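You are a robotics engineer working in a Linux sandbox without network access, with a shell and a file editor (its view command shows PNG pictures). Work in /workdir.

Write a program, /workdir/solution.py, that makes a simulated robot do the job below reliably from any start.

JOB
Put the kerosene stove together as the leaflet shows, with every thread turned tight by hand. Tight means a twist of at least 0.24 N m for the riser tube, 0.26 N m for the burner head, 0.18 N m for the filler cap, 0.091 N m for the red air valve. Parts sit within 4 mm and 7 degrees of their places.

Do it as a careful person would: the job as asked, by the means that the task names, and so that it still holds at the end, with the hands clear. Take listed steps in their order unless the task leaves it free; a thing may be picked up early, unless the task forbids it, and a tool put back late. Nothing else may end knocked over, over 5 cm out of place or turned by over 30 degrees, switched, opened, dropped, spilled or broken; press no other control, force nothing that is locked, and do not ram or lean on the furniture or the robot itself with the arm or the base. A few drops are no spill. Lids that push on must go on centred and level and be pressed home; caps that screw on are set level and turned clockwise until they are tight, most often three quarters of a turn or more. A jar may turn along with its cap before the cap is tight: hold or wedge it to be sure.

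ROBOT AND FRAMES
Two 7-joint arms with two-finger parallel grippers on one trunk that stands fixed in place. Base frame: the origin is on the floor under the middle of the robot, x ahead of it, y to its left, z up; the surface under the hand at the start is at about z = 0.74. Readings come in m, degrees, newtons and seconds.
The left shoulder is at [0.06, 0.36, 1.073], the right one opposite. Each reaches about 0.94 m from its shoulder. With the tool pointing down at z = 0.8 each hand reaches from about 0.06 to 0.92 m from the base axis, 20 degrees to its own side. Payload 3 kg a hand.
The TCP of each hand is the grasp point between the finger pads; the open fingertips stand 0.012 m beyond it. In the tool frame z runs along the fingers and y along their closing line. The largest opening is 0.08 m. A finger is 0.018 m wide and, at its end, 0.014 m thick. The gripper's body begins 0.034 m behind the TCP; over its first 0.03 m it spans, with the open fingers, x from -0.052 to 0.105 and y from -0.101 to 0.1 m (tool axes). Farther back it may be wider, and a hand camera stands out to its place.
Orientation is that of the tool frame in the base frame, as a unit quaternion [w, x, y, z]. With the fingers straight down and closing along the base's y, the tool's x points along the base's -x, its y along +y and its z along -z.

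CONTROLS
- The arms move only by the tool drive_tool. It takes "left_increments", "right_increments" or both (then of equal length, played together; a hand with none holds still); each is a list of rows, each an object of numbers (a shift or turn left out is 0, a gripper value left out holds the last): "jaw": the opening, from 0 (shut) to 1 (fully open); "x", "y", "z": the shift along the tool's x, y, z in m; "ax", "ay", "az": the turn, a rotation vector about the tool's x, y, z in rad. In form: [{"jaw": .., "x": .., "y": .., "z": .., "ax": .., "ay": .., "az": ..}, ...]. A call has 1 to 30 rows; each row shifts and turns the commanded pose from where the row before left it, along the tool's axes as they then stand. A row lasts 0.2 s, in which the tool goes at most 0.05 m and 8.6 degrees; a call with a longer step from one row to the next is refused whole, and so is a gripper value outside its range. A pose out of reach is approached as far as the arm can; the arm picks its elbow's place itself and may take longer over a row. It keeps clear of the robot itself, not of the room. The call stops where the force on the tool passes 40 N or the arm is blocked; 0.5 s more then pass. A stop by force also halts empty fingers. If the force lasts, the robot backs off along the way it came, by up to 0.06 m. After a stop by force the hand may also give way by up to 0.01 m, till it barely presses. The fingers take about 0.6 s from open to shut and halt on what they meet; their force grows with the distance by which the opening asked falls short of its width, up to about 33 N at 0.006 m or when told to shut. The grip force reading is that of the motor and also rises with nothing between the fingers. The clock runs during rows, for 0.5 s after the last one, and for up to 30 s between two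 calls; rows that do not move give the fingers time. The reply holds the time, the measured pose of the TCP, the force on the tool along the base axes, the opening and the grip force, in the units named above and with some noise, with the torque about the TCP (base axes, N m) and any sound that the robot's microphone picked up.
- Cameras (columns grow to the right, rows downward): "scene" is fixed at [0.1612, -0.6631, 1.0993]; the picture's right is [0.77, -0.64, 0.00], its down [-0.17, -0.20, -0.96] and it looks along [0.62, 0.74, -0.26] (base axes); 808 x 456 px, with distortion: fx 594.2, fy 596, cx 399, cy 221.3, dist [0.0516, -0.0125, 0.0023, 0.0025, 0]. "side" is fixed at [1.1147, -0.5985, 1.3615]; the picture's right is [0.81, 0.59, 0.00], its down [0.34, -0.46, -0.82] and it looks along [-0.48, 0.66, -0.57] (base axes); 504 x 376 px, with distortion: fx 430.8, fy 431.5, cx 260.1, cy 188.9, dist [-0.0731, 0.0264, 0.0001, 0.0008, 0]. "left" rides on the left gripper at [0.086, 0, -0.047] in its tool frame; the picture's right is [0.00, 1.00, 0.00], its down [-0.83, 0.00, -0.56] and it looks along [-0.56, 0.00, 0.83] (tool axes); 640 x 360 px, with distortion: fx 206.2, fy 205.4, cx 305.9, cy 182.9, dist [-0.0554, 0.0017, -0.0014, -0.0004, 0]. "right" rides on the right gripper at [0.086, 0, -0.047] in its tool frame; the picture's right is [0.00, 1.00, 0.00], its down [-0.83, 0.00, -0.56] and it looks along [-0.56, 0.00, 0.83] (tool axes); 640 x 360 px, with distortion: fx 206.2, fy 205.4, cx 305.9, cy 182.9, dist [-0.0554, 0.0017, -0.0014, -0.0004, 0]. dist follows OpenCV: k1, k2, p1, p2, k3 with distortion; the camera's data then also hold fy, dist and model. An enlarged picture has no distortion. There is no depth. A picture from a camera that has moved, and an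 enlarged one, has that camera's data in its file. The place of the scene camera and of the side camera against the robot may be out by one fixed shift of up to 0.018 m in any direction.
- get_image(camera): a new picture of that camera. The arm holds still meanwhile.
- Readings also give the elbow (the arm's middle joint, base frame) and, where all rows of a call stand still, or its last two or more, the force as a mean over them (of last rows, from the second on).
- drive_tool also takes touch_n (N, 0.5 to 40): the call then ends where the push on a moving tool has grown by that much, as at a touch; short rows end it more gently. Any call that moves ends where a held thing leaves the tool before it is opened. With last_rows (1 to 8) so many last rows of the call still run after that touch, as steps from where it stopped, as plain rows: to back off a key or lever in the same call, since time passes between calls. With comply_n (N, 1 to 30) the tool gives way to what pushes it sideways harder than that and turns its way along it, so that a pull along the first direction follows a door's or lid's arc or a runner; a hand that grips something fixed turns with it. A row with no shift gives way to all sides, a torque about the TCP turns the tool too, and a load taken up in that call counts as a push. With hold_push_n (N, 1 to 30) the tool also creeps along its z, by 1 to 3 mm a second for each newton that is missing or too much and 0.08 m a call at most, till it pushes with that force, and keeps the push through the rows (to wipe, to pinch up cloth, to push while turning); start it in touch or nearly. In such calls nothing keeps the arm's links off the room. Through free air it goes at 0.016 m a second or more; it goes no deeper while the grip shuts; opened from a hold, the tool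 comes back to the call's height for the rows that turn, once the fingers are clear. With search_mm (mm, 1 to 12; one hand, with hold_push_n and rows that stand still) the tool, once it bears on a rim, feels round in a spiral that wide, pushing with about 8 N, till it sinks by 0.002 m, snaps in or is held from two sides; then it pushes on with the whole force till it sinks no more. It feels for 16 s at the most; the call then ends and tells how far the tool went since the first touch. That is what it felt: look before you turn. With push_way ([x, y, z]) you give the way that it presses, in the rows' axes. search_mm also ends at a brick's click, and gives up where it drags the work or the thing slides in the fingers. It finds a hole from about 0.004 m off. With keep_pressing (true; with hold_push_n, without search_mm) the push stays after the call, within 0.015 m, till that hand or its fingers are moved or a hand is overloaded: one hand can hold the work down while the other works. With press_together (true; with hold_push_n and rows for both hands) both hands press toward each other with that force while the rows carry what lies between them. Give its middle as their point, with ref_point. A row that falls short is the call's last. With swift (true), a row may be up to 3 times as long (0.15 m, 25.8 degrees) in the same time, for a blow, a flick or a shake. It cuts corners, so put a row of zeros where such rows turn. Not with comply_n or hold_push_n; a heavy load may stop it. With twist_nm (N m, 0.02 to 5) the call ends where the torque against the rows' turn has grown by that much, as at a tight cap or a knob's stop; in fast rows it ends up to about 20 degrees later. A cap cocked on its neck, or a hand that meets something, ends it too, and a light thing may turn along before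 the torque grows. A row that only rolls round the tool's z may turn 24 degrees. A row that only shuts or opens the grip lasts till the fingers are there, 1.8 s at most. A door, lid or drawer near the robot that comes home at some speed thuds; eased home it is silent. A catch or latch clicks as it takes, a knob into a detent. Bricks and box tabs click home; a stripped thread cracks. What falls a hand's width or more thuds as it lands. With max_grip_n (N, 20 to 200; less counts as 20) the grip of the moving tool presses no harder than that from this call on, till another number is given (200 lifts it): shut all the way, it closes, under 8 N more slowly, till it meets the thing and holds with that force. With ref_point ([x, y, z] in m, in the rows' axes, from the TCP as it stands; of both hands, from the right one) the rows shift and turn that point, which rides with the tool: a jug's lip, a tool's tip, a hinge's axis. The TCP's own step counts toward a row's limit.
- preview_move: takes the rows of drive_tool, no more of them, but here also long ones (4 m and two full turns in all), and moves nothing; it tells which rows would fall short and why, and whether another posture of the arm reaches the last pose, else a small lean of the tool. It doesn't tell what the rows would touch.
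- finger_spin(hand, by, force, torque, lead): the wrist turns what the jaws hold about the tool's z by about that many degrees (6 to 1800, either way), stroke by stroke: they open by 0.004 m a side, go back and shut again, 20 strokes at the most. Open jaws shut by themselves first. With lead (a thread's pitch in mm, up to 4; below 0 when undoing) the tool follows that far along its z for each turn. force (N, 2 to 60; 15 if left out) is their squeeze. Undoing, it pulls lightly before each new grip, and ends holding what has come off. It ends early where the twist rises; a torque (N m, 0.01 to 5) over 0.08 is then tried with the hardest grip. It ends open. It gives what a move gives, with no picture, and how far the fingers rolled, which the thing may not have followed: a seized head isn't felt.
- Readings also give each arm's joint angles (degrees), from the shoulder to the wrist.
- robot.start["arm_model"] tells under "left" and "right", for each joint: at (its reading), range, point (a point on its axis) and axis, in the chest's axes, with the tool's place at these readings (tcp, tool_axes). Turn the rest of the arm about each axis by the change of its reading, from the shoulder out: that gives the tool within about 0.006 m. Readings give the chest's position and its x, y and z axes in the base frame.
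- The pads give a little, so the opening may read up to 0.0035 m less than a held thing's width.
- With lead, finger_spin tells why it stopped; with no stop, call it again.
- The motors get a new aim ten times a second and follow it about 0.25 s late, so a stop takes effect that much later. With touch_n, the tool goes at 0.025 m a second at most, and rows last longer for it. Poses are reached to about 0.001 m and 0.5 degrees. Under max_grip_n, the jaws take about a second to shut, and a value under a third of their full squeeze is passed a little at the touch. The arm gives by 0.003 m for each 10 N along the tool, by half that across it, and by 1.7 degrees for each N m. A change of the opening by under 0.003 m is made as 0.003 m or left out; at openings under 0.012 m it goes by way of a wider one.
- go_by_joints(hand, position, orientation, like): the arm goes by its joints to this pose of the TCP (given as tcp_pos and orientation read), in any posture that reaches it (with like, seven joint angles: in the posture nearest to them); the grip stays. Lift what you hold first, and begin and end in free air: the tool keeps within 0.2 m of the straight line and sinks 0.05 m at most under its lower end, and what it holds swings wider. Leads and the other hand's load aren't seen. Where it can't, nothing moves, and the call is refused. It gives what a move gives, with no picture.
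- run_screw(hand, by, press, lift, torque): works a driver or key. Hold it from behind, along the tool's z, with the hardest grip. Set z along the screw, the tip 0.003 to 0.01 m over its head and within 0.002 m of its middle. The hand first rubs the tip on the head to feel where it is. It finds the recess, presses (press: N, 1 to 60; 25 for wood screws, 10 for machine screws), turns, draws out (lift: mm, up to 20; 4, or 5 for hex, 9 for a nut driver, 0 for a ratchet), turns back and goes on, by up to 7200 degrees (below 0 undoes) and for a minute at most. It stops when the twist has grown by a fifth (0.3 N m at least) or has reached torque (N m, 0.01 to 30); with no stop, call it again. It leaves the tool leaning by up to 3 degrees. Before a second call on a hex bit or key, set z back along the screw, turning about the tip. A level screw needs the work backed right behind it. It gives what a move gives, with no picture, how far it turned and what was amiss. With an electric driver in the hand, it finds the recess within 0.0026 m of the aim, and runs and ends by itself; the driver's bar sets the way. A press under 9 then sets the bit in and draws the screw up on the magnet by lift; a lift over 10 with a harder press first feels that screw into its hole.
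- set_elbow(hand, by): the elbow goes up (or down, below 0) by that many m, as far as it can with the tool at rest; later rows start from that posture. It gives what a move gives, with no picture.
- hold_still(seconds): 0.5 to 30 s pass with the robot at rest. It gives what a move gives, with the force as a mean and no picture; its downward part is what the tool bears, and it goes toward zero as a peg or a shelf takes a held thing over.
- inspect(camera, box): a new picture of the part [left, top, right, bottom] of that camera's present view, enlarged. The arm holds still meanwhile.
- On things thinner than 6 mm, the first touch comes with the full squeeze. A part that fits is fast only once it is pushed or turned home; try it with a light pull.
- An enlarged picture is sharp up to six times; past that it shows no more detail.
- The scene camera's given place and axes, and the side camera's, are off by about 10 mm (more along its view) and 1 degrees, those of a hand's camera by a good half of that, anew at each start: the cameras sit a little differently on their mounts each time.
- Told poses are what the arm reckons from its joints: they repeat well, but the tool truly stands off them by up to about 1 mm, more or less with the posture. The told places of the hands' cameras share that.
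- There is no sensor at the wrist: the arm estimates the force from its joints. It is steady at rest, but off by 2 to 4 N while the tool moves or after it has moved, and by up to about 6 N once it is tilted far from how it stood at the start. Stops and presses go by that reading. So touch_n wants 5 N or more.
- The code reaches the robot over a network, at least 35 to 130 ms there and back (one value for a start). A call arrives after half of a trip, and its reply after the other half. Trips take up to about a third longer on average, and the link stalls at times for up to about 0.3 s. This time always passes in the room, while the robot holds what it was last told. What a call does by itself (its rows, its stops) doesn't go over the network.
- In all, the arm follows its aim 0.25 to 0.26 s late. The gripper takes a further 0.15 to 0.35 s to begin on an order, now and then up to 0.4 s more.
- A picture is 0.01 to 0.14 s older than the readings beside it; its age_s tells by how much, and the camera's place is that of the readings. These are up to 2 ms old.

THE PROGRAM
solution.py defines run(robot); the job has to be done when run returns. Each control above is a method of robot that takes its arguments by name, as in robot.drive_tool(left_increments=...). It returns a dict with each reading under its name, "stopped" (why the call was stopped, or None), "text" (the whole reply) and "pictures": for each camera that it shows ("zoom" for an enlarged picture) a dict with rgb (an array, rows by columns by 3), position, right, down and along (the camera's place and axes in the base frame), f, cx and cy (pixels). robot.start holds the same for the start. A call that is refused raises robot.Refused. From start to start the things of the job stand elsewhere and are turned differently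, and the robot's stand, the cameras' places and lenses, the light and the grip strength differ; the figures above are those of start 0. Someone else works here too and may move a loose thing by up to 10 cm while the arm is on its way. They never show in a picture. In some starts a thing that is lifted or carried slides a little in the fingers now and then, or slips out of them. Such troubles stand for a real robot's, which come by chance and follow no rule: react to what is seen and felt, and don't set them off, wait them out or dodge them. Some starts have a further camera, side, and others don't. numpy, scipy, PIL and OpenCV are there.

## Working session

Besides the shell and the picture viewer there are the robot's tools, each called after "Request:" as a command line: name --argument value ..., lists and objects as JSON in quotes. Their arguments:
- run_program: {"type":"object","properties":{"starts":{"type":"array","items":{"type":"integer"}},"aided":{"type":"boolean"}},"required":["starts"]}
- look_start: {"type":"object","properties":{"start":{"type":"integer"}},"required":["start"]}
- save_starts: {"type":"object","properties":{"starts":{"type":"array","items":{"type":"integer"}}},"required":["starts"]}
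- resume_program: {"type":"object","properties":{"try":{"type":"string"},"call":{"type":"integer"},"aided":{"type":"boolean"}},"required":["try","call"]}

Start 0 reads:
clock: 0.0
left_tcp_pos: [0.5545, 0.1786, 1.0173]
left_orientation: [0.0, 0.001, 1.0, 0.0]
left_ft_force: [0.0, 0.0, 0.0]
left_wrist_torque: [0.0, 0.0, 0.0]
left_opening: 0.0799
left_grip_force: 0.0
left_joint angles: [15.2, 0.0, 5.0, 126.9, 0.0, 53.1, 20.0]
left_elbow: [0.137, 0.332, 1.3891]
right_tcp_pos: [0.5799, -0.2631, 1.0338]
right_orientation: [0.0, 0.0, 1.0, 0.0]
right_ft_force: [0.0, 0.0, 0.0]
right_wrist_torque: [0.0, 0.0, 0.0]
right_opening: 0.0799
right_grip_force: 0.0
right_joint angles: [6.0, -0.8, 4.5, 125.3, 0.1, 55.5, 10.5]
right_elbow: [0.1359, -0.345, 1.3899]
chest position: [0.0001, -0.0, 1.0732]
chest axes: [[1.0, 0.0, 0.0], [0.0, 1.0, 0.0], [0.0, 0.0, 1.0]]
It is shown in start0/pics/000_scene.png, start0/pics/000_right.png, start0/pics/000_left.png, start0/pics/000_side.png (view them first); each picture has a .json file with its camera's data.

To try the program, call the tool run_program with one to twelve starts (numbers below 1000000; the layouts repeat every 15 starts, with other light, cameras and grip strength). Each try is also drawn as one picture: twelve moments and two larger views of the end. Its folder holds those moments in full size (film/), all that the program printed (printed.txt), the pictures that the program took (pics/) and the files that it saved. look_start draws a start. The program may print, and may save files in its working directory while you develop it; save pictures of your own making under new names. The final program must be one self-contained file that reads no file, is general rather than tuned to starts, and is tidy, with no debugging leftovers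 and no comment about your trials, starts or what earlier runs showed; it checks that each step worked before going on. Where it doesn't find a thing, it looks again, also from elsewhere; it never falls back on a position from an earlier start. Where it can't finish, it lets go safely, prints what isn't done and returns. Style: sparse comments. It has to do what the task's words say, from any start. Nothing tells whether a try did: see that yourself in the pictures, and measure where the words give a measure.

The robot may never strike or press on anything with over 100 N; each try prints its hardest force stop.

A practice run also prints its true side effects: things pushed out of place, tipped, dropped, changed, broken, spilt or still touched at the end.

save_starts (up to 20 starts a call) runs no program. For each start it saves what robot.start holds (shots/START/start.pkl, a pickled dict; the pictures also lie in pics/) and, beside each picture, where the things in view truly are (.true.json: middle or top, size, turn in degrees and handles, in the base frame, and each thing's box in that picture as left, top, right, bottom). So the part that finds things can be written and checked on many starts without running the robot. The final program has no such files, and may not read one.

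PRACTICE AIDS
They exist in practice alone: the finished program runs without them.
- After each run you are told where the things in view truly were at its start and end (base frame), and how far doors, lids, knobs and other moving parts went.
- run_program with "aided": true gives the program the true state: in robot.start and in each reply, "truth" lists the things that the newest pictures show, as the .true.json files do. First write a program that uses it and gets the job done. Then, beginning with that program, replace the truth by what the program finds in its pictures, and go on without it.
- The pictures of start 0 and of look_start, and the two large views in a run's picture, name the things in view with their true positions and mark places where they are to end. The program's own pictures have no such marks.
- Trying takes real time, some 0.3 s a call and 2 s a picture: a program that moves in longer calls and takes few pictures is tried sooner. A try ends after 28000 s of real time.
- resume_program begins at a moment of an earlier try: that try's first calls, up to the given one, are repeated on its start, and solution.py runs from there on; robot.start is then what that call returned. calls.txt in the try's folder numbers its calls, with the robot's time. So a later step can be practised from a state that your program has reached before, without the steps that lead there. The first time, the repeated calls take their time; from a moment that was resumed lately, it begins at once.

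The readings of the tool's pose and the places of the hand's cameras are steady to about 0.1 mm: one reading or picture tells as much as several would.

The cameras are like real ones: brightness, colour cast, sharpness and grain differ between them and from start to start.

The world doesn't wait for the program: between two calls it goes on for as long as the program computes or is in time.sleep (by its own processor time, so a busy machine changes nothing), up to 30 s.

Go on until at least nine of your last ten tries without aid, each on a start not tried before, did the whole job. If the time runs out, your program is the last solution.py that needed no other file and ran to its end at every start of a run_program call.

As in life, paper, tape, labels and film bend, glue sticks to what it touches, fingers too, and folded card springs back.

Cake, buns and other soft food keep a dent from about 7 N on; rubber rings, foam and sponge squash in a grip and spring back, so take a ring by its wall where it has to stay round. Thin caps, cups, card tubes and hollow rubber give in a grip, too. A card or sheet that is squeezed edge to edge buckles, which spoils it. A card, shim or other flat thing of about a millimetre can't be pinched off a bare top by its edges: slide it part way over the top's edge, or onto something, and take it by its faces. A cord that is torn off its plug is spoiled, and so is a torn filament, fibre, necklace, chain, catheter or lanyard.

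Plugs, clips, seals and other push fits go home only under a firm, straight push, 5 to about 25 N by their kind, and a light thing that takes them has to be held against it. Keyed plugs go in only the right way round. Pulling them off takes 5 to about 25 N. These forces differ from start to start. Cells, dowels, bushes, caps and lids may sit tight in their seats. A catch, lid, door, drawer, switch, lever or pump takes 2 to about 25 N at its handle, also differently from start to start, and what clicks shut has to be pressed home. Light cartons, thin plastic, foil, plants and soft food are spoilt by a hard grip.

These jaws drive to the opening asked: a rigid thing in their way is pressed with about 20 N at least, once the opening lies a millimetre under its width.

```bash
cd /workdir; ls -laR . | head -60; nproc; free -g; python3 -c "import cv2, numpy, scipy; print(cv2.__version__, numpy.__version__, scipy.__version__)"; python3 --version
```

```text
.:
total 16
drwxr-xr-x  4 agent agent 4096 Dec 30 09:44 .
drwxr-xr-x 22 root  root  4096 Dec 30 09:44 ..
drwxr-xr-x  2 agent agent 4096 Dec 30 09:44 pics
drwxr-xr-x  3 agent agent 4096 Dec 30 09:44 start0

./pics:
total 8
drwxr-xr-x 2 agent agent 4096 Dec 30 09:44 .
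drwxr-xr-x 4 agent agent 4096 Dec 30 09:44 ..

./start0:
total 12
drwxr-xr-x 3 agent agent 4096 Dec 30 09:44 .
drwxr-xr-x 4 agent agent 4096 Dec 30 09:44 ..
drwxr-xr-x 2 agent agent 4096 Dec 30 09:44 pics

./start0/pics:
total 1464
drwxr-xr-x 2 agent agent   4096 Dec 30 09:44 .
drwxr-xr-x 3 agent agent   4096 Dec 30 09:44 ..
-rw-r--r-- 1 agent agent    276 Jan  1  1970 000_left.json
-rw-r--r-- 1 agent agent 340706 Jan  1  1970 000_left.png
-rw-r--r-- 1 agent agent    271 Jan  1  1970 000_right.json
-rw-r--r-- 1 agent agent 346683 Jan  1  1970 000_right.png
-rw-r--r-- 1 agent agent    275 Jan  1  1970 000_scene.json
-rw-r--r-- 1 agent agent 496881 Jan  1  1970 000_scene.png
-rw-r--r-- 1 agent agent    275 Jan  1  1970 000_side.json
-rw-r--r-- 1 agent agent 278880 Jan  1  1970 000_side.png
2
               total        used        free      shared  buff/cache   available
Mem:               3           0           3           0           0           3
Swap:              0           0           0
4.12.0 2.3.5 1.16.1
Python 3.13.15
```

View /workdir/start0/pics/000_scene.png

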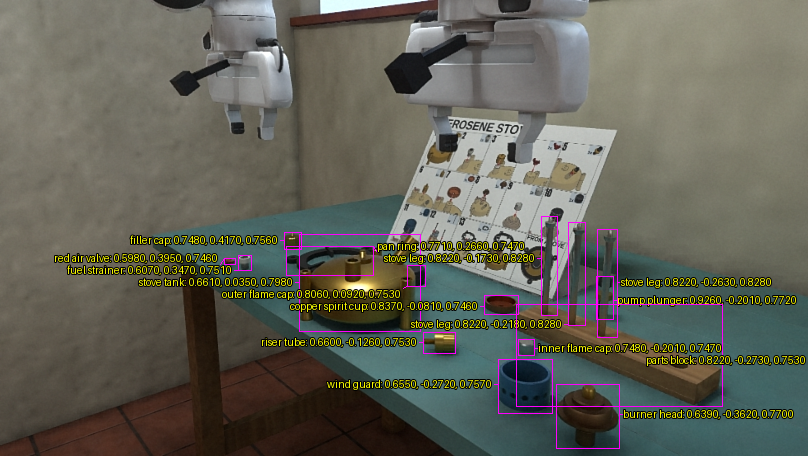

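View /workdir/start0/pics/000_right.png

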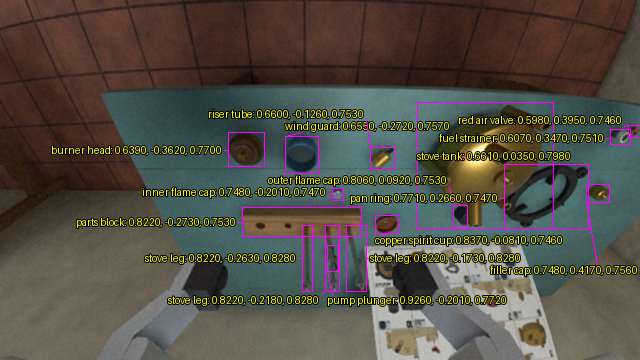

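View /workdir/start0/pics/000_left.png

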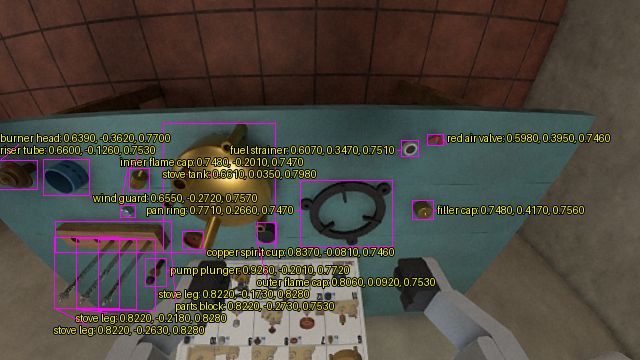

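View /workdir/start0/pics/000_side.png

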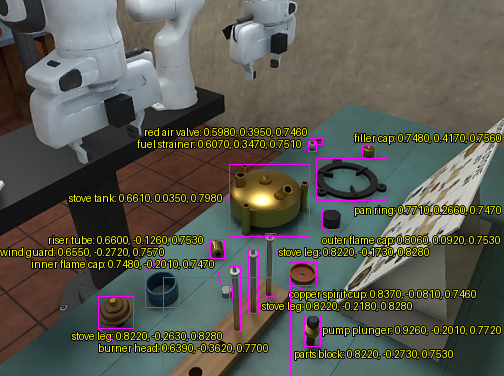

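Request:
save_starts --starts '[0,1,2,3,4,5,6,7,8,9,10,11,12,13,14]'

```text
shots/0: start.pkl, pics/000_scene.true.json, pics/000_right.true.json, pics/000_left.true.json, pics/000_side.true.json
shots/1: start.pkl, pics/000_scene.true.json, pics/000_right.true.json, pics/000_left.true.json, pics/000_side.true.json
shots/2: start.pkl, pics/000_scene.true.json, pics/000_right.true.json, pics/000_left.true.json, pics/000_side.true.json
shots/3: start.pkl, pics/000_scene.true.json, pics/000_right.true.json, pics/000_left.true.json, pics/000_side.true.json
shots/4: start.pkl, pics/000_scene.true.json, pics/000_right.true.json, pics/000_left.true.json, pics/000_side.true.json
shots/5: start.pkl, pics/000_scene.true.json, pics/000_right.true.json, pics/000_left.true.json, pics/000_side.true.json
shots/6: start.pkl, pics/000_scene.true.json, pics/000_right.true.json, pics/000_left.true.json, pics/000_side.true.json
shots/7: start.pkl, pics/000_scene.true.json, pics/000_right.true.json, pics/000_left.true.json, pics/000_side.true.json
shots/8: start.pkl, pics/000_scene.true.json, pics/000_right.true.json, pics/000_left.true.json, pics/000_side.true.json
shots/9: start.pkl, pics/000_scene.true.json, pics/000_right.true.json, pics/000_left.true.json, pics/000_side.true.json
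shots/10: start.pkl, pics/000_scene.true.json, pics/000_right.true.json, pics/000_left.true.json, pics/000_side.true.json
shots/11: start.pkl, pics/000_scene.true.json, pics/000_right.true.json, pics/000_left.true.json, pics/000_side.true.json
shots/12: start.pkl, pics/000_scene.true.json, pics/000_right.true.json, pics/000_left.true.json, pics/000_side.true.json
shots/13: start.pkl, pics/000_scene.true.json, pics/000_right.true.json, pics/000_left.true.json, pics/000_side.true.json
shots/14: start.pkl, pics/000_scene.true.json, pics/000_right.true.json, pics/000_left.true.json, pics/000_side.true.json
```

```bash
cd /workdir; cat start0/pics/*.json; echo; ls -R shots | head -40
```

```text
{"position": [0.4682, 0.1795, 1.0642], "right": [0.0037, 1.0, 0.0013], "down": [0.8273, -0.0038, 0.5616], "along": [0.5616, -0.0009, -0.8273], "f": 206.2, "cx": 305.9, "cy": 182.9, "fy": 205.4, "dist": [-0.0554, 0.0017, -0.0014, -0.0004, 0], "model": "radial", "age_s": 0.028}{"position": [0.4952, -0.2629, 1.081], "right": [0.0013, 1.0, 0.001], "down": [0.8275, -0.0017, 0.5614], "along": [0.5614, 0.0, -0.8275], "f": 206.2, "cx": 305.9, "cy": 182.9, "fy": 205.4, "dist": [-0.0554, 0.0017, -0.0014, -0.0004, 0], "model": "radial", "age_s": 0.035}{"position": [0.1612, -0.6631, 1.0993], "right": [0.7698, -0.6383, 0.0], "down": [-0.1674, -0.2019, -0.965], "along": [0.616, 0.7428, -0.2623], "f": 594.2, "cx": 399.0, "cy": 221.3, "fy": 596.0, "dist": [0.0516, -0.0125, 0.0023, 0.0025, 0], "model": "radial", "age_s": 0.022}{"position": [1.1147, -0.5985, 1.3615], "right": [0.8082, 0.5889, 0.0], "down": [0.3369, -0.4624, -0.8202], "along": [-0.483, 0.6629, -0.5721], "f": 430.8, "cx": 260.1, "cy": 188.9, "fy": 431.5, "dist": [-0.0731, 0.0264, 0.0001, 0.0008, 0], "model": "radial", "age_s": 0.032}
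shots:
0
1
10
11
12
13
14
2
3
4
5
6
7
8
9

shots/0:
pics
start.pkl

shots/0/pics:
000_left.json
000_left.png
000_left.true.json
000_right.json
000_right.png
000_right.true.json
000_scene.json
000_scene.png
000_scene.true.json
000_side.json
000_side.png
000_side.true.json

shots/1:
pics
start.pkl

shots/1/pics:
```

```bash
cd /workdir; cat shots/0/pics/000_scene.true.json; echo; python3 -c "
import pickle
d=pickle.load(open('shots/0/start.pkl','rb'))
for k,v in d.items():
    if k=='pictures':
        for c,p in v.items(): print(c,{a:(b.shape if a=='rgb' else b) for a,b in p.items()})
    else: print(k,':',v)
"
```

```text
{"time_s": 0.0, "things": [{"name": "stove tank", "centre": [0.661, 0.035, 0.798], "size": [0.172, 0.178, 0.117], "yaw": 9.0, "tilt": 0, "foot_top_z": [0.74, 0.857], "box": [299, 234, 420, 331]}, {"name": "fuel strainer", "centre": [0.607, 0.347, 0.751], "size": [0.021, 0.021, 0.023], "yaw": -23.0, "tilt": 0, "foot_top_z": [0.74, 0.763], "box": [238, 255, 251, 270]}, {"name": "pump plunger", "centre": [0.926, -0.201, 0.772], "size": [0.024, 0.024, 0.065], "yaw": -29.0, "tilt": 0, "foot_top_z": [0.74, 0.805], "box": [596, 276, 613, 319]}, {"name": "copper spirit cup", "centre": [0.837, -0.081, 0.746], "size": [0.05, 0.05, 0.012], "yaw": -127.0, "tilt": 0, "foot_top_z": [0.74, 0.752], "box": [484, 295, 518, 314]}, {"name": "inner flame cap", "centre": [0.748, -0.201, 0.747], "size": [0.021, 0.021, 0.015], "yaw": -142.0, "tilt": 0, "foot_top_z": [0.74, 0.755], "box": [518, 339, 534, 355]}, {"name": "outer flame cap", "centre": [0.806, 0.092, 0.753], "size": [0.039, 0.039, 0.027], "yaw": 67.0, "tilt": 0, "foot_top_z": [0.74, 0.767], "box": [407, 265, 425, 286]}, {"name": "wind guard", "centre": [0.655, -0.272, 0.757], "size": [0.057, 0.057, 0.034], "yaw":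 46.0, "tilt": 0, "foot_top_z": [0.74, 0.774], "box": [498, 359, 552, 413]}, {"name": "stove leg", "centre": [0.822, -0.173, 0.828], "size": [0.015, 0.015, 0.162], "yaw": -90.0, "tilt": 0, "foot_top_z": [0.747, 0.909], "box": [541, 216, 557, 315]}, {"name": "stove leg", "centre": [0.822, -0.218, 0.828], "size": [0.015, 0.015, 0.162], "yaw": -90.0, "tilt": 0, "foot_top_z": [0.747, 0.909], "box": [568, 222, 585, 325]}, {"name": "stove leg", "centre": [0.822, -0.263, 0.828], "size": [0.015, 0.015, 0.162], "yaw": -90.0, "tilt": 0, "foot_top_z": [0.747, 0.909], "box": [597, 229, 617, 337]}, {"name": "pan ring", "centre": [0.771, 0.266, 0.747], "size": [0.178, 0.178, 0.015], "yaw": 103.0, "tilt": 0, "foot_top_z": [0.74, 0.755], "box": [286, 246, 373, 275]}, {"name": "filler cap", "centre": [0.748, 0.417, 0.756], "size": [0.033, 0.033, 0.032], "yaw": -87.0, "tilt": 0, "foot_top_z": [0.74, 0.772], "box": [284, 232, 301, 249]}, {"name": "red air valve", "centre": [0.598, 0.395, 0.746], "size": [0.028, 0.012, 0.016], "yaw": 83.0, "tilt": 90, "foot_top_z": [0.74, 0.752], "box": [224, 258, 235, 264]}, {"name": "riser tube", "centre": [0.66, -0.126, 0.753], "size": [0.026, 0.026, 0.041], "yaw": 138.0, "tilt": 90, "foot_top_z": [0.74, 0.766], "box": [423, 332, 455, 353]}, {"name": "burner head", "centre": [0.639, -0.362, 0.77], "size": [0.058, 0.058, 0.06], "yaw": 11.0, "tilt": 0, "foot_top_z": [0.74, 0.8], "box": [556, 384, 619, 448]}, {"name": "parts block", "centre": [0.822, -0.273, 0.753], "size": [0.25, 0.06, 0.026], "yaw": -90.0, "tilt": 0, "foot_top_z": [0.74, 0.766], "box": [516, 304, 722, 406]}]}
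stopped : None
text : clock: 0.0
left_tcp_pos: [0.5545, 0.1786, 1.0173]
left_orientation: [0.0, 0.001, 1.0, 0.0]
left_ft_force: [0.0, 0.0, 0.0]
left_wrist_torque: [0.0, 0.0, 0.0]
left_opening: 0.0799
left_grip_force: 0.0
left_joint angles: [15.2, 0.0, 5.0, 126.9, 0.0, 53.1, 20.0]
left_elbow: [0.137, 0.332, 1.3891]
right_tcp_pos: [0.5799, -0.2631, 1.0338]
right_orientation: [0.0, 0.0, 1.0, 0.0]
right_ft_force: [0.0, 0.0, 0.0]
right_wrist_torque: [0.0, 0.0, 0.0]
right_opening: 0.0799
right_grip_force: 0.0
right_joint angles: [6.0, -0.8, 4.5, 125.3, 0.1, 55.5, 10.5]
right_elbow: [0.1359, -0.345, 1.3899]
chest position: [0.0001, -0.0, 1.0732]
chest axes: [[1.0, 0.0, 0.0], [0.0, 1.0, 0.0], [0.0, 0.0, 1.0]]
clock : 0.0
left_tcp_pos : [0.5545, 0.1786, 1.0173]
left_orientation : [0.0, 0.001, 1.0, 0.0]
left_ft_force : [0.0, 0.0, 0.0]
left_wrist_torque : [0.0, 0.0, 0.0]
left_opening : 0.0799
left_grip_force : 0.0
left_joint angles : [15.2, 0.0, 5.0, 126.9, 0.0, 53.1, 20.0]
left_elbow : [0.137, 0.332, 1.3891]
right_tcp_pos : [0.5799, -0.2631, 1.0338]
right_orientation : [0.0, 0.0, 1.0, 0.0]
right_ft_force : [0.0, 0.0, 0.0]
right_wrist_torque : [0.0, 0.0, 0.0]
right_opening : 0.0799
right_grip_force : 0.0
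right_joint angles : [6.0, -0.8, 4.5, 125.3, 0.1, 55.5, 10.5]
right_elbow : [0.1359, -0.345, 1.3899]
chest position : [0.0001, -0.0, 1.0732]
chest axes : [[1.0, 0.0, 0.0], [0.0, 1.0, 0.0], [0.0, 0.0, 1.0]]
scene {'position': array([ 0.1612, -0.6631,  1.0993]), 'right': array([ 0.7698, -0.6383,  0.    ]), 'down': array([-0.1674, -0.2019, -0.965 ]), 'along': array([ 0.616 ,  0.7428, -0.2623]), 'f': 594.2, 'cx': 399.0, 'cy': 221.3, 'fy': 596.0, 'dist': array([ 0.0516, -0.0125,  0.0023,  0.0025,  0.    ]), 'model': 'radial', 'age_s': 0.022, 'rgb': (456, 808, 3)}
right {'position': array([ 0.4952, -0.2629,  1.081 ]), 'right': array([0.0013, 1.    , 0.001 ]), 'down': array([ 0.8275, -0.0017,  0.5614]), 'along': array([ 0.5614,  0.    , -0.8275]), 'f': 206.2, 'cx': 305.9, 'cy': 182.9, 'fy': 205.4, 'dist': array([-0.0554,  0.0017, -0.0014, -0.0004,  0.    ]), 'model': 'radial', 'age_s': 0.035, 'rgb': (360, 640, 3)}
left {'position': array([0.4682, 0.1795, 1.0642]), 'right': array([0.0037, 1.    , 0.0013]), 'down': array([ 0.8273, -0.0038,  0.5616]), 'along': array([ 0.5616, -0.0009, -0.8273]), 'f': 206.2, 'cx': 305.9, 'cy': 182.9, 'fy': 205.4, 'dist': array([-0.0554,  0.0017, -0.0014, -0.0004,  0.    ]), 'model': 'radial', 'age_s': 0.028, 'rgb': (360, 640, 3)}
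side {'position': array([ 1.1147, -0.5985,  1.3615]), 'right': array([0.8082, 0.5889, 0.    ]), 'down': array([ 0.3369, -0.4624, -0.8202]), 'along': array([-0.483 ,  0.6629, -0.5721]), 'f': 430.8, 'cx': 260.1, 'cy': 188.9, 'fy': 431.5, 'dist': array([-0.0731,  0.0264,  0.0001,  0.0008,  0.    ]), 'model': 'radial', 'age_s': 0.032, 'rgb': (376, 504, 3)}
arm_model : {'left': {'at': [15.17, -0.02, 4.99, 126.94, -0.02, 53.07, 20.02], 'range': [[-164.0, 164.0], [-99.0, 99.0], [-164.0, 164.0], [6.0, 174.0], [-164.0, 164.0], [-33.0, 179.0], [-209.0, 119.0]], 'point': [[0.06, 0.36, 0.0], [0.06, 0.36, 0.0], [0.0599, 0.36, 0.316], [0.1373, 0.3316, 0.316], [0.4721, 0.2088, 0.1513], [0.4721, 0.2088, 0.1513], [0.5547, 0.1785, 0.0443]], 'axis': [[0.0, 0.0, -1.0], [0.2616, 0.9652, 0.0], [0.0003, -0.0001, -1.0], [0.3445, 0.9388, 0.0], [-0.7505, 0.2754, 0.6008], [0.3447, 0.9387, 0.0002], [-0.0001, -0.0002, 1.0]], 'slides': [False, False, False, False, False, False, False], 'tcp': [0.5547, 0.1785, -0.0557], 'tool_axes': [[-1.0, 0.0025, -0.0001], [0.0025, 1.0, 0.0002], [0.0001, 0.0002, -1.0]]}, 'right': {'at': [6.02, -0.85, 4.53, 125.33, 0.08, 55.53, 10.5], 'range': [[-164.0, 164.0], [-99.0, 99.0], [-164.0, 164.0], [6.0, 174.0], [-164.0, 164.0], [-33.0, 179.0], [-209.0, 119.0]], 'point': [[0.06, -0.36, 0.0], [0.06, -0.36, 0.0], [0.0554, -0.3605, 0.316], [0.1365, -0.3454, 0.3172], [0.4936, -0.2791, 0.1678], [0.4936, -0.2791, 0.1678], [0.5801, -0.2631, 0.0607]], 'axis': [[0.0, 0.0, 1.0], [-0.1048, 0.9945, 0.0], [-0.0147, -0.0015, 0.9999], [-0.183, 0.9831, -0.0012], [0.8105, 0.1502, -0.5662], [-0.1822, 0.9833, -0.0001], [-0.0003, -0.0001, -1.0]], 'slides': [False, False, False, False, False, False, False], 'tcp': [0.58, -0.2631, -0.0393], 'tool_axes': [[-1.0, -0.0001, 0.0003], [-0.0001, 1.0,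 -0.0001], [-0.0003, -0.0001, -1.0]]}}
```

```bash
cd /workdir; mkdir -p tools view; cat > tools/montage.py <<'E'
import sys,cv2,numpy as np
def mont(paths,cols,scale=1.0,out='view/m.png',labels=None):
    ims=[cv2.imread(p) if isinstance(p,str) else p for p in paths]
    ims=[cv2.resize(i,None,fx=scale,fy=scale,interpolation=cv2.INTER_AREA if scale<1 else cv2.INTER_CUBIC) for i in ims]
    h=max(i.shape[0] for i in ims);w=max(i.shape[1] for i in ims)
    rows=(len(ims)+cols-1)//cols
    M=np.zeros((rows*h,cols*w,3),np.uint8)
    for k,i in enumerate(ims):
        r,c=divmod(k,cols);M[r*h:r*h+i.shape[0],c*w:c*w+i.shape[1]]=i
        t=labels[k] if labels else (paths[k][-28:] if isinstance(paths[k],str) else str(k))
        cv2.putText(M,t,(c*w+3,r*h+14),0,0.45,(0,255,255),1)
    cv2.imwrite(out,M)
if __name__=='__main__':
    mont(sys.argv[4:],int(sys.argv[2]),float(sys.argv[3]),sys.argv[1])
E
python3 tools/montage.py view/m.png 3 0.8 $(for i in $(seq 0 14); do echo shots/$i/pics/000_scene.png; done)
python3 - <<'E'
import json,glob
for s in range(15):
    th={}
    for f in glob.glob(f'shots/{s}/pics/*.true.json'):
        for t in json.load(open(f))['things']:
            th[(t['name'],tuple(t['centre']))]=t
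    print('start',s,[f.split('_')[-1][:-10] for f in glob.glob(f'shots/{s}/pics/*.true.json')])
    if s<3:
      for k in sorted(th): t=th[k]; print('   ',t['name'],t['centre'],t['size'],t['yaw'],t['tilt'],t['foot_top_z'],{a:b for a,b in t.items() if a not in('name','centre','size','yaw','tilt','foot_top_z','box')})
E
```

```text
start 0 ['side', 'scene', 'right', 'left']
    burner head [0.639, -0.362, 0.77] [0.058, 0.058, 0.06] 11.0 0 [0.74, 0.8] {}
    copper spirit cup [0.837, -0.081, 0.746] [0.05, 0.05, 0.012] -127.0 0 [0.74, 0.752] {}
    filler cap [0.748, 0.417, 0.756] [0.033, 0.033, 0.032] -87.0 0 [0.74, 0.772] {}
    fuel strainer [0.607, 0.347, 0.751] [0.021, 0.021, 0.023] -23.0 0 [0.74, 0.763] {}
    inner flame cap [0.748, -0.201, 0.747] [0.021, 0.021, 0.015] -142.0 0 [0.74, 0.755] {}
    outer flame cap [0.806, 0.092, 0.753] [0.039, 0.039, 0.027] 67.0 0 [0.74, 0.767] {}
    pan ring [0.771, 0.266, 0.747] [0.178, 0.178, 0.015] 103.0 0 [0.74, 0.755] {}
    parts block [0.822, -0.273, 0.753] [0.25, 0.06, 0.026] -90.0 0 [0.74, 0.766] {}
    pump plunger [0.926, -0.201, 0.772] [0.024, 0.024, 0.065] -29.0 0 [0.74, 0.805] {}
    red air valve [0.598, 0.395, 0.746] [0.028, 0.012, 0.016] 83.0 90 [0.74, 0.752] {}
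    riser tube [0.66, -0.126, 0.753] [0.026, 0.026, 0.041] 138.0 90 [0.74, 0.766] {}
    stove leg [0.822, -0.263, 0.828] [0.015, 0.015, 0.162] -90.0 0 [0.747, 0.909] {}
    stove leg [0.822, -0.218, 0.828] [0.015, 0.015, 0.162] -90.0 0 [0.747, 0.909] {}
    stove leg [0.822, -0.173, 0.828] [0.015, 0.015, 0.162] -90.0 0 [0.747, 0.909] {}
    stove tank [0.661, 0.035, 0.798] [0.172, 0.178, 0.117] 9.0 0 [0.74, 0.857] {}
    wind guard [0.655, -0.272, 0.757] [0.057, 0.057, 0.034] 46.0 0 [0.74, 0.774] {}
start 1 ['side', 'scene', 'right', 'left']
    burner head [0.862, -0.147, 0.77] [0.058, 0.058, 0.06] 82.0 0 [0.74, 0.8] {}
    copper spirit cup [0.816, -0.045, 0.746] [0.05, 0.05, 0.012] -155.0 0 [0.74, 0.752] {}
    filler cap [0.813, 0.041, 0.756] [0.033, 0.033, 0.032] 152.0 0 [0.74, 0.772] {}
    fuel strainer [0.662, 0.118, 0.751] [0.021, 0.021, 0.023] 45.0 0 [0.74, 0.763] {}
    inner flame cap [0.586, -0.222, 0.747] [0.021, 0.021, 0.015] 35.0 0 [0.74, 0.755] {}
    outer flame cap [0.655, -0.267, 0.753] [0.039, 0.039, 0.027] 172.0 0 [0.74, 0.767] {}
    pan ring [0.78, 0.297, 0.747] [0.178, 0.178, 0.015] -47.0 0 [0.74, 0.755] {}
    pump plunger [0.837, -0.446, 0.772] [0.024, 0.024, 0.065] -157.0 0 [0.74, 0.805] {}
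    red air valve [0.806, 0.119, 0.746] [0.028, 0.012, 0.016] -84.0 90 [0.74, 0.752] {}
    riser tube [0.595, -0.277, 0.753] [0.026, 0.026, 0.041] -106.0 90 [0.74, 0.766] {}
    stove leg [0.81, -0.304, 0.828] [0.015, 0.015, 0.162] -91.0 0 [0.747, 0.909] {}
    stove leg [0.811, -0.259, 0.828] [0.015, 0.015, 0.162] -91.0 0 [0.747, 0.909] {}
    stove leg [0.812, -0.214, 0.828] [0.015, 0.015, 0.162] -91.0 0 [0.747, 0.909] {}
    stove tank [0.673, -0.028, 0.798] [0.172, 0.178, 0.117] -6.0 0 [0.74, 0.857] {}
    wind guard [0.73, -0.197, 0.757] [0.057, 0.057, 0.034] 87.0 0 [0.74, 0.774] {}
start 2 ['side', 'scene', 'right', 'left']
    burner head [0.652, -0.229, 0.77] [0.058, 0.058, 0.06] 1.0 0 [0.74, 0.8] {}
    copper spirit cup [0.73, -0.183, 0.746] [0.05, 0.05, 0.012] -166.0 0 [0.74, 0.752] {}
    filler cap [0.632, 0.214, 0.756] [0.033, 0.033, 0.032] -179.0 0 [0.74, 0.772] {}
    fuel strainer [0.77, 0.179, 0.751] [0.021, 0.021, 0.023] -147.0 0 [0.74, 0.763] {}
    inner flame cap [0.764, -0.252, 0.747] [0.021, 0.021, 0.015] 66.0 0 [0.74, 0.755] {}
    outer flame cap [0.762, -0.081, 0.753] [0.039, 0.039, 0.027] -53.0 0 [0.74, 0.767] {}
    pan ring [0.777, 0.477, 0.747] [0.178, 0.178, 0.015] 71.0 0 [0.74, 0.755] {}
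    pump plunger [0.656, -0.107, 0.772] [0.024, 0.024, 0.065] 53.0 0 [0.74, 0.805] {}
    red air valve [0.84, 0.202, 0.746] [0.028, 0.012, 0.016] -77.0 90 [0.74, 0.752] {}
    riser tube [0.581, 0.203, 0.753] [0.026, 0.026, 0.041] -111.0 90 [0.74, 0.766] {}
    stove leg [0.861, -0.168, 0.828] [0.015, 0.015, 0.162] -99.0 0 [0.747, 0.909] {}
    stove leg [0.868, -0.123, 0.828] [0.015, 0.015, 0.162] -99.0 0 [0.747, 0.909] {}
    stove leg [0.876, -0.079, 0.828] [0.015, 0.015, 0.162] -99.0 0 [0.747, 0.909] {}
    stove tank [0.701, 0.05, 0.798] [0.172, 0.178, 0.117] -90.0 0 [0.74, 0.857] {}
    wind guard [0.849, -0.368, 0.757] [0.057, 0.057, 0.034] -40.0 0 [0.74, 0.774] {}
start 3 ['side', 'scene', 'right', 'left']
start 4 ['side', 'scene', 'right', 'left']
start 5 ['side', 'scene', 'right', 'left']
start 6 ['side', 'scene', 'right', 'left']
start 7 ['side', 'scene', 'right', 'left']
start 8 ['side', 'scene', 'right', 'left']
start 9 ['side', 'scene', 'right', 'left']
start 10 ['side', 'scene', 'right', 'left']
start 11 ['side', 'scene', 'right', 'left']
start 12 ['side', 'scene', 'right', 'left']
start 13 ['side', 'scene', 'right', 'left']
start 14 ['side', 'scene', 'right', 'left']
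```

View /workdir/view/m.png

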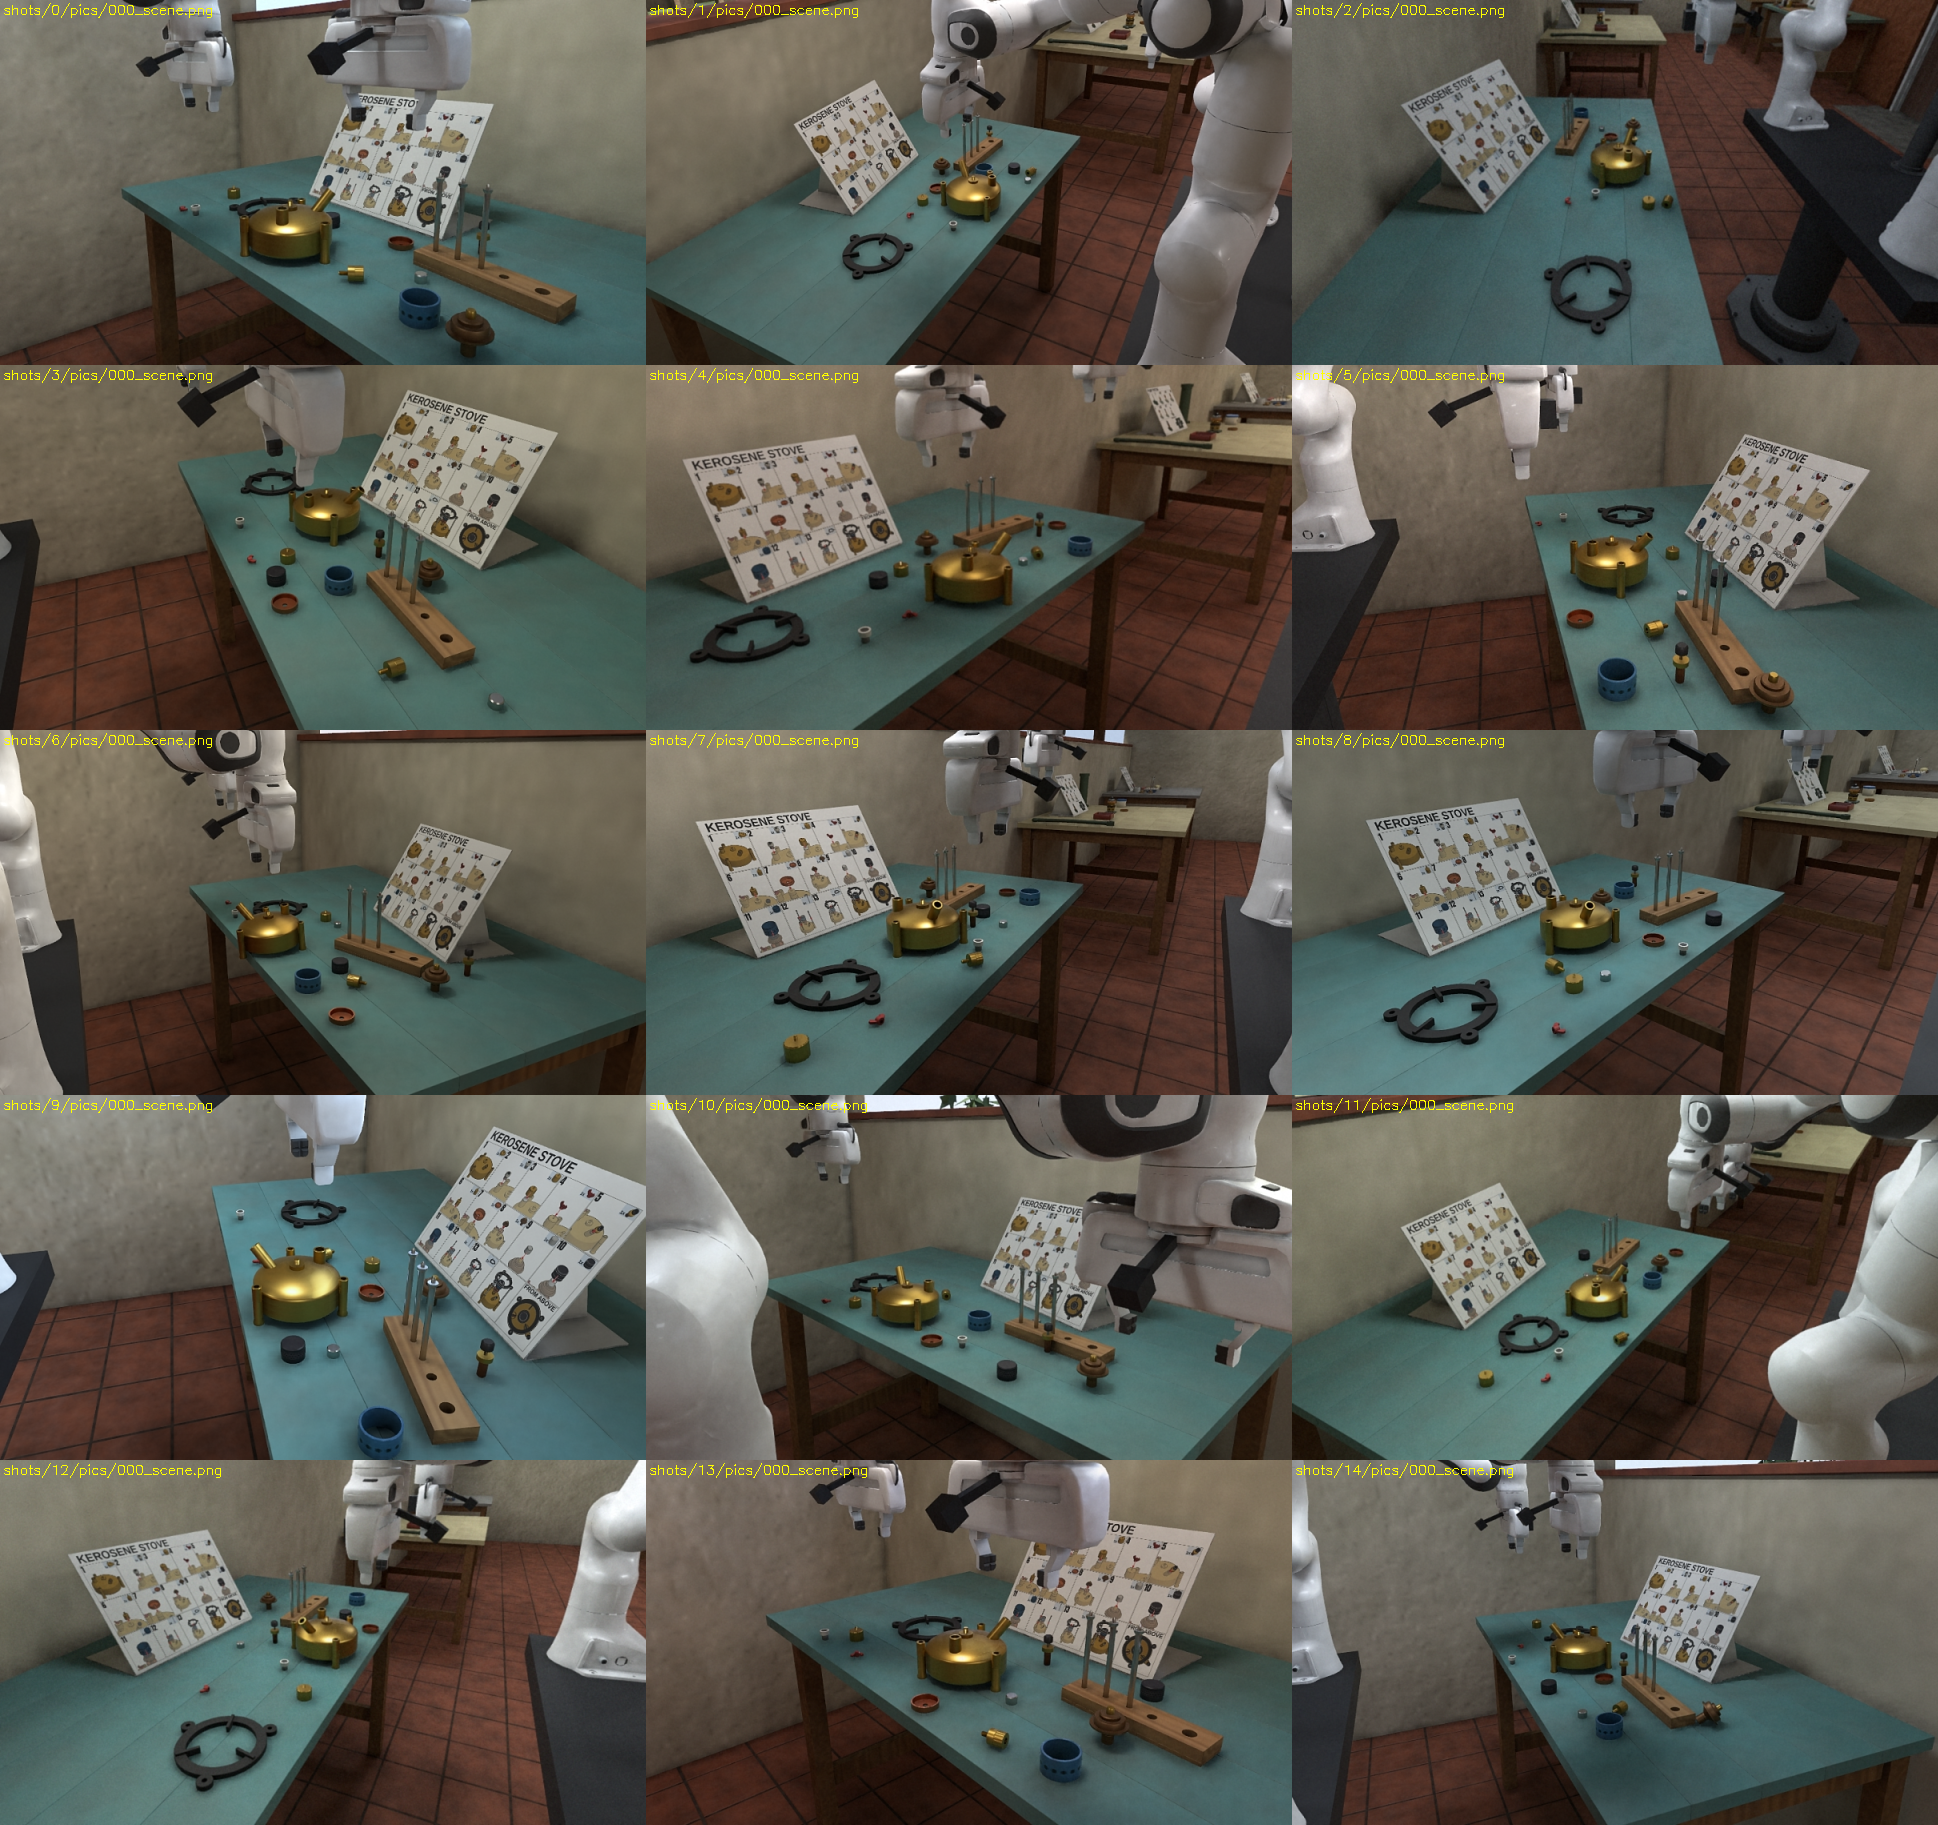

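```bash
cd /workdir; python3 - <<'E'
import json,glob
names=None
for s in range(15):
    th={}
    for f in glob.glob(f'shots/{s}/pics/*.true.json'):
        for t in json.load(open(f))['things']:
            th[(t['name'],tuple(t['centre']))]=t
    print('start',s)
    print('   '+'; '.join(f"{t['name']} {t['centre'][0]:.3f},{t['centre'][1]:.3f} y{t['yaw']:.0f} t{t['tilt']}" for k,t in sorted(th.items())))
E
cat > solution.py <<'E'
import numpy as np
def run(robot):
    print(robot.start.keys())
    # leaflet in the scene camera of start 7
    for box in ([55,85,335,290],[60,90,200,190],[160,90,300,190],[75,150,215,250],[170,140,310,240],[95,200,235,295],[200,170,330,260]):
        r=robot.inspect(camera='scene',box=box)
        print(r['text'][:300], r['pictures']['zoom']['rgb'].shape)
    r=robot.inspect(camera='scene',box=[290,190,420,290])
E
```

```text
start 0
   burner head 0.639,-0.362 y11 t0; copper spirit cup 0.837,-0.081 y-127 t0; filler cap 0.748,0.417 y-87 t0; fuel strainer 0.607,0.347 y-23 t0; inner flame cap 0.748,-0.201 y-142 t0; outer flame cap 0.806,0.092 y67 t0; pan ring 0.771,0.266 y103 t0; parts block 0.822,-0.273 y-90 t0; pump plunger 0.926,-0.201 y-29 t0; red air valve 0.598,0.395 y83 t90; riser tube 0.660,-0.126 y138 t90; stove leg 0.822,-0.263 y-90 t0; stove leg 0.822,-0.218 y-90 t0; stove leg 0.822,-0.173 y-90 t0; stove tank 0.661,0.035 y9 t0; wind guard 0.655,-0.272 y46 t0
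start 1
   burner head 0.862,-0.147 y82 t0; copper spirit cup 0.816,-0.045 y-155 t0; filler cap 0.813,0.041 y152 t0; fuel strainer 0.662,0.118 y45 t0; inner flame cap 0.586,-0.222 y35 t0; outer flame cap 0.655,-0.267 y172 t0; pan ring 0.780,0.297 y-47 t0; pump plunger 0.837,-0.446 y-157 t0; red air valve 0.806,0.119 y-84 t90; riser tube 0.595,-0.277 y-106 t90; stove leg 0.810,-0.304 y-91 t0; stove leg 0.811,-0.259 y-91 t0; stove leg 0.812,-0.214 y-91 t0; stove tank 0.673,-0.028 y-6 t0; wind guard 0.730,-0.197 y87 t0
start 2
   burner head 0.652,-0.229 y1 t0; copper spirit cup 0.730,-0.183 y-166 t0; filler cap 0.632,0.214 y-179 t0; fuel strainer 0.770,0.179 y-147 t0; inner flame cap 0.764,-0.252 y66 t0; outer flame cap 0.762,-0.081 y-53 t0; pan ring 0.777,0.477 y71 t0; pump plunger 0.656,-0.107 y53 t0; red air valve 0.840,0.202 y-77 t90; riser tube 0.581,0.203 y-111 t90; stove leg 0.861,-0.168 y-99 t0; stove leg 0.868,-0.123 y-99 t0; stove leg 0.876,-0.079 y-99 t0; stove tank 0.701,0.050 y-90 t0; wind guard 0.849,-0.368 y-40 t0
start 3
   burner head 0.900,-0.120 y-82 t0; copper spirit cup 0.616,-0.074 y-108 t0; filler cap 0.674,0.068 y174 t0; fuel strainer 0.620,0.251 y-51 t0; inner flame cap 0.819,-0.404 y-100 t0; outer flame cap 0.627,0.007 y139 t0; pan ring 0.780,0.454 y43 t0; parts block 0.820,-0.195 y-90 t0; pump plunger 0.861,0.006 y-130 t0; red air valve 0.602,0.097 y92 t90; riser tube 0.709,-0.297 y-180 t90; stove leg 0.820,-0.185 y-90 t0; stove leg 0.820,-0.140 y-90 t0; stove leg 0.820,-0.095 y-90 t0; stove tank 0.812,0.168 y-13 t0; wind guard 0.734,-0.061 y-43 t0
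start 4
   burner head 0.883,0.003 y129 t0; copper spirit cup 0.727,-0.360 y50 t0; filler cap 0.845,0.130 y-2 t0; fuel strainer 0.696,0.362 y-28 t0; inner flame cap 0.661,-0.077 y74 t0; outer flame cap 0.842,0.199 y95 t0; pan ring 0.849,0.457 y-66 t0; parts block 0.826,-0.203 y-98 t0; pump plunger 0.729,-0.266 y8 t0; red air valve 0.694,0.259 y-124 t90; riser tube 0.659,-0.134 y-48 t90; stove leg 0.828,-0.193 y-98 t0; stove leg 0.834,-0.149 y-98 t0; stove leg 0.841,-0.104 y-98 t0; stove tank 0.661,0.106 y-89 t0; wind guard 0.591,-0.220 y178 t0
start 5
   burner head 0.804,-0.481 y79 t2; copper spirit cup 0.590,-0.198 y-43 t0; filler cap 0.861,0.035 y-93 t0; fuel strainer 0.642,0.355 y36 t0; inner flame cap 0.807,-0.160 y-90 t0; outer flame cap 0.906,-0.117 y154 t0; pan ring 0.836,0.348 y-11 t0; parts block 0.795,-0.337 y-93 t0; pump plunger 0.706,-0.397 y-104 t0; red air valve 0.567,0.336 y-75 t90; riser tube 0.715,-0.270 y10 t90; stove leg 0.795,-0.327 y-93 t0; stove leg 0.797,-0.283 y-93 t0; stove leg 0.800,-0.238 y-93 t0; stove tank 0.690,-0.044 y-2 t0; wind guard 0.610,-0.391 y68 t0
start 6
   burner head 0.841,-0.357 y75 t0; copper spirit cup 0.607,-0.370 y113 t0; filler cap 0.832,0.134 y59 t0; fuel strainer 0.599,0.281 y13 t0; inner flame cap 0.837,0.069 y-143 t0; outer flame cap 0.706,-0.185 y36 t0; pan ring 0.750,0.283 y86 t0; parts block 0.830,-0.170 y-68 t0; pump plunger 0.951,-0.335 y-61 t0; red air valve 0.617,0.420 y97 t90; riser tube 0.701,-0.271 y-52 t90; stove leg 0.792,-0.077 y-68 t0; stove leg 0.809,-0.119 y-68 t0; stove leg 0.826,-0.161 y-68 t0; stove tank 0.618,0.041 y164 t5; wind guard 0.603,-0.226 y114 t0
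start 7
   burner head 0.919,-0.111 y116 t0; copper spirit cup 0.723,-0.234 y177 t0; filler cap 0.688,0.597 y112 t0; fuel strainer 0.621,0.173 y-176 t0; inner flame cap 0.629,0.019 y-93 t0; outer flame cap 0.707,-0.029 y59 t0; pan ring 0.764,0.431 y-95 t0; parts block 0.820,-0.095 y-90 t0; pump plunger 0.694,0.053 y-77 t0; red air valve 0.639,0.485 y78 t90; riser tube 0.601,0.245 y53 t90; stove leg 0.820,-0.085 y-90 t0; stove leg 0.820,-0.040 y-90 t0; stove leg 0.820,0.005 y-90 t0; stove tank 0.751,0.192 y175 t0; wind guard 0.637,-0.188 y128 t0
start 8
   burner head 0.870,-0.104 y-99 t0; copper spirit cup 0.656,-0.027 y35 t0; filler cap 0.657,0.228 y45 t0; fuel strainer 0.576,-0.018 y-105 t0; inner flame cap 0.636,0.165 y-48 t0; outer flame cap 0.604,-0.211 y-51 t0; pan ring 0.772,0.400 y16 t0; parts block 0.713,-0.238 y-97 t0; pump plunger 0.919,-0.319 y53 t0; red air valve 0.591,0.336 y-16 t90; riser tube 0.725,0.205 y176 t90; stove leg 0.714,-0.228 y-97 t0; stove leg 0.720,-0.183 y-97 t0; stove leg 0.725,-0.139 y-97 t0; stove tank 0.800,0.077 y-177 t0; wind guard 0.893,-0.232 y-74 t0
start 9
   burner head 0.904,0.073 y-38 t0; copper spirit cup 0.804,0.128 y-17 t0; filler cap 0.841,0.224 y-171 t0; fuel strainer 0.605,0.566 y168 t0; inner flame cap 0.681,-0.023 y-36 t0; outer flame cap 0.618,-0.009 y-108 t0; pan ring 0.802,0.556 y87 t0; parts block 0.798,-0.106 y-98 t0; pump plunger 0.885,-0.126 y-78 t0; red air valve 0.614,0.318 y-146 t90; riser tube 0.762,0.296 y23 t90; stove leg 0.799,-0.096 y-98 t0; stove leg 0.805,-0.052 y-98 t0; stove leg 0.811,-0.007 y-98 t0; stove tank 0.658,0.142 y176 t0; wind guard 0.688,-0.204 y95 t0
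start 10
   burner head 0.720,-0.345 y157 t0; copper spirit cup 0.630,0.007 y-162 t0; filler cap 0.641,0.335 y-171 t0; fuel strainer 0.664,-0.056 y-69 t0; inner flame cap 0.889,-0.090 y23 t0; outer flame cap 0.631,-0.213 y141 t0; pan ring 0.809,0.469 y152 t0; pump plunger 0.779,-0.201 y-77 t0; red air valve 0.601,0.420 y120 t90; riser tube 0.865,0.214 y51 t90; stove leg 0.820,-0.185 y-90 t0; stove leg 0.820,-0.140 y-90 t0; stove leg 0.820,-0.095 y-90 t0; stove tank 0.704,0.174 y97 t0; wind guard 0.776,-0.002 y105 t0
start 11
   burner head 0.665,-0.348 y88 t0; copper spirit cup 0.671,-0.491 y44 t0; filler cap 0.755,0.350 y-106 t0; fuel strainer 0.668,0.196 y66 t0; inner flame cap 0.841,-0.185 y151 t0; outer flame cap 0.928,-0.303 y-3 t0; pan ring 0.793,0.168 y179 t0; pump plunger 0.726,-0.226 y-87 t0; red air valve 0.645,0.276 y93 t90; riser tube 0.572,0.059 y-109 t90; stove leg 0.821,-0.260 y-85 t0; stove leg 0.825,-0.305 y-85 t0; stove leg 0.829,-0.349 y-85 t0; stove tank 0.705,-0.051 y-92 t0; wind guard 0.641,-0.246 y104 t0
start 12
   burner head 0.956,-0.391 y-49 t0; copper spirit cup 0.587,-0.340 y98 t0; filler cap 0.617,0.062 y-1 t0; fuel strainer 0.711,-0.030 y-63 t0; inner flame cap 0.878,-0.097 y131 t0; outer flame cap 0.686,-0.405 y26 t0; pan ring 0.697,0.257 y79 t0; pump plunger 0.805,-0.156 y-23 t0; red air valve 0.826,0.122 y100 t90; riser tube 0.663,-0.323 y152 t90; stove leg 0.819,-0.383 y-90 t0; stove leg 0.819,-0.338 y-90 t0; stove leg 0.819,-0.293 y-90 t0; stove tank 0.663,-0.159 y96 t0; wind guard 0.697,-0.560 y-79 t0
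start 13
   burner head 0.743,-0.300 y151 t0; copper spirit cup 0.591,-0.031 y-172 t0; filler cap 0.651,0.329 y-34 t0; fuel strainer 0.595,0.378 y-62 t0; inner flame cap 0.716,-0.120 y173 t0; outer flame cap 0.923,-0.266 y-26 t0; pan ring 0.811,0.255 y-28 t0; parts block 0.820,-0.295 y-90 t0; pump plunger 0.884,-0.054 y16 t0; red air valve 0.602,0.238 y-28 t90; riser tube 0.604,-0.193 y109 t90; stove leg 0.820,-0.285 y-90 t0; stove leg 0.820,-0.240 y-90 t0; stove leg 0.820,-0.195 y-90 t0; stove tank 0.729,0.013 y-1 t0; wind guard 0.634,-0.299 y-151 t0
start 14
   burner head 0.879,-0.329 y123 t56; copper spirit cup 0.760,-0.025 y10 t0; filler cap 0.728,0.521 y-38 t0; fuel strainer 0.568,0.196 y146 t0; inner flame cap 0.638,-0.192 y-145 t0; outer flame cap 0.609,-0.032 y50 t0; pan ring 0.799,0.359 y-92 t0; parts block 0.820,-0.195 y-90 t0; pump plunger 0.822,-0.014 y-56 t0; red air valve 0.622,0.319 y-82 t90; riser tube 0.716,-0.213 y-150 t90; stove leg 0.820,-0.185 y-90 t0; stove leg 0.820,-0.140 y-90 t0; stove leg 0.820,-0.095 y-90 t0; stove tank 0.745,0.126 y167 t0; wind guard 0.664,-0.283 y-98 t0
```

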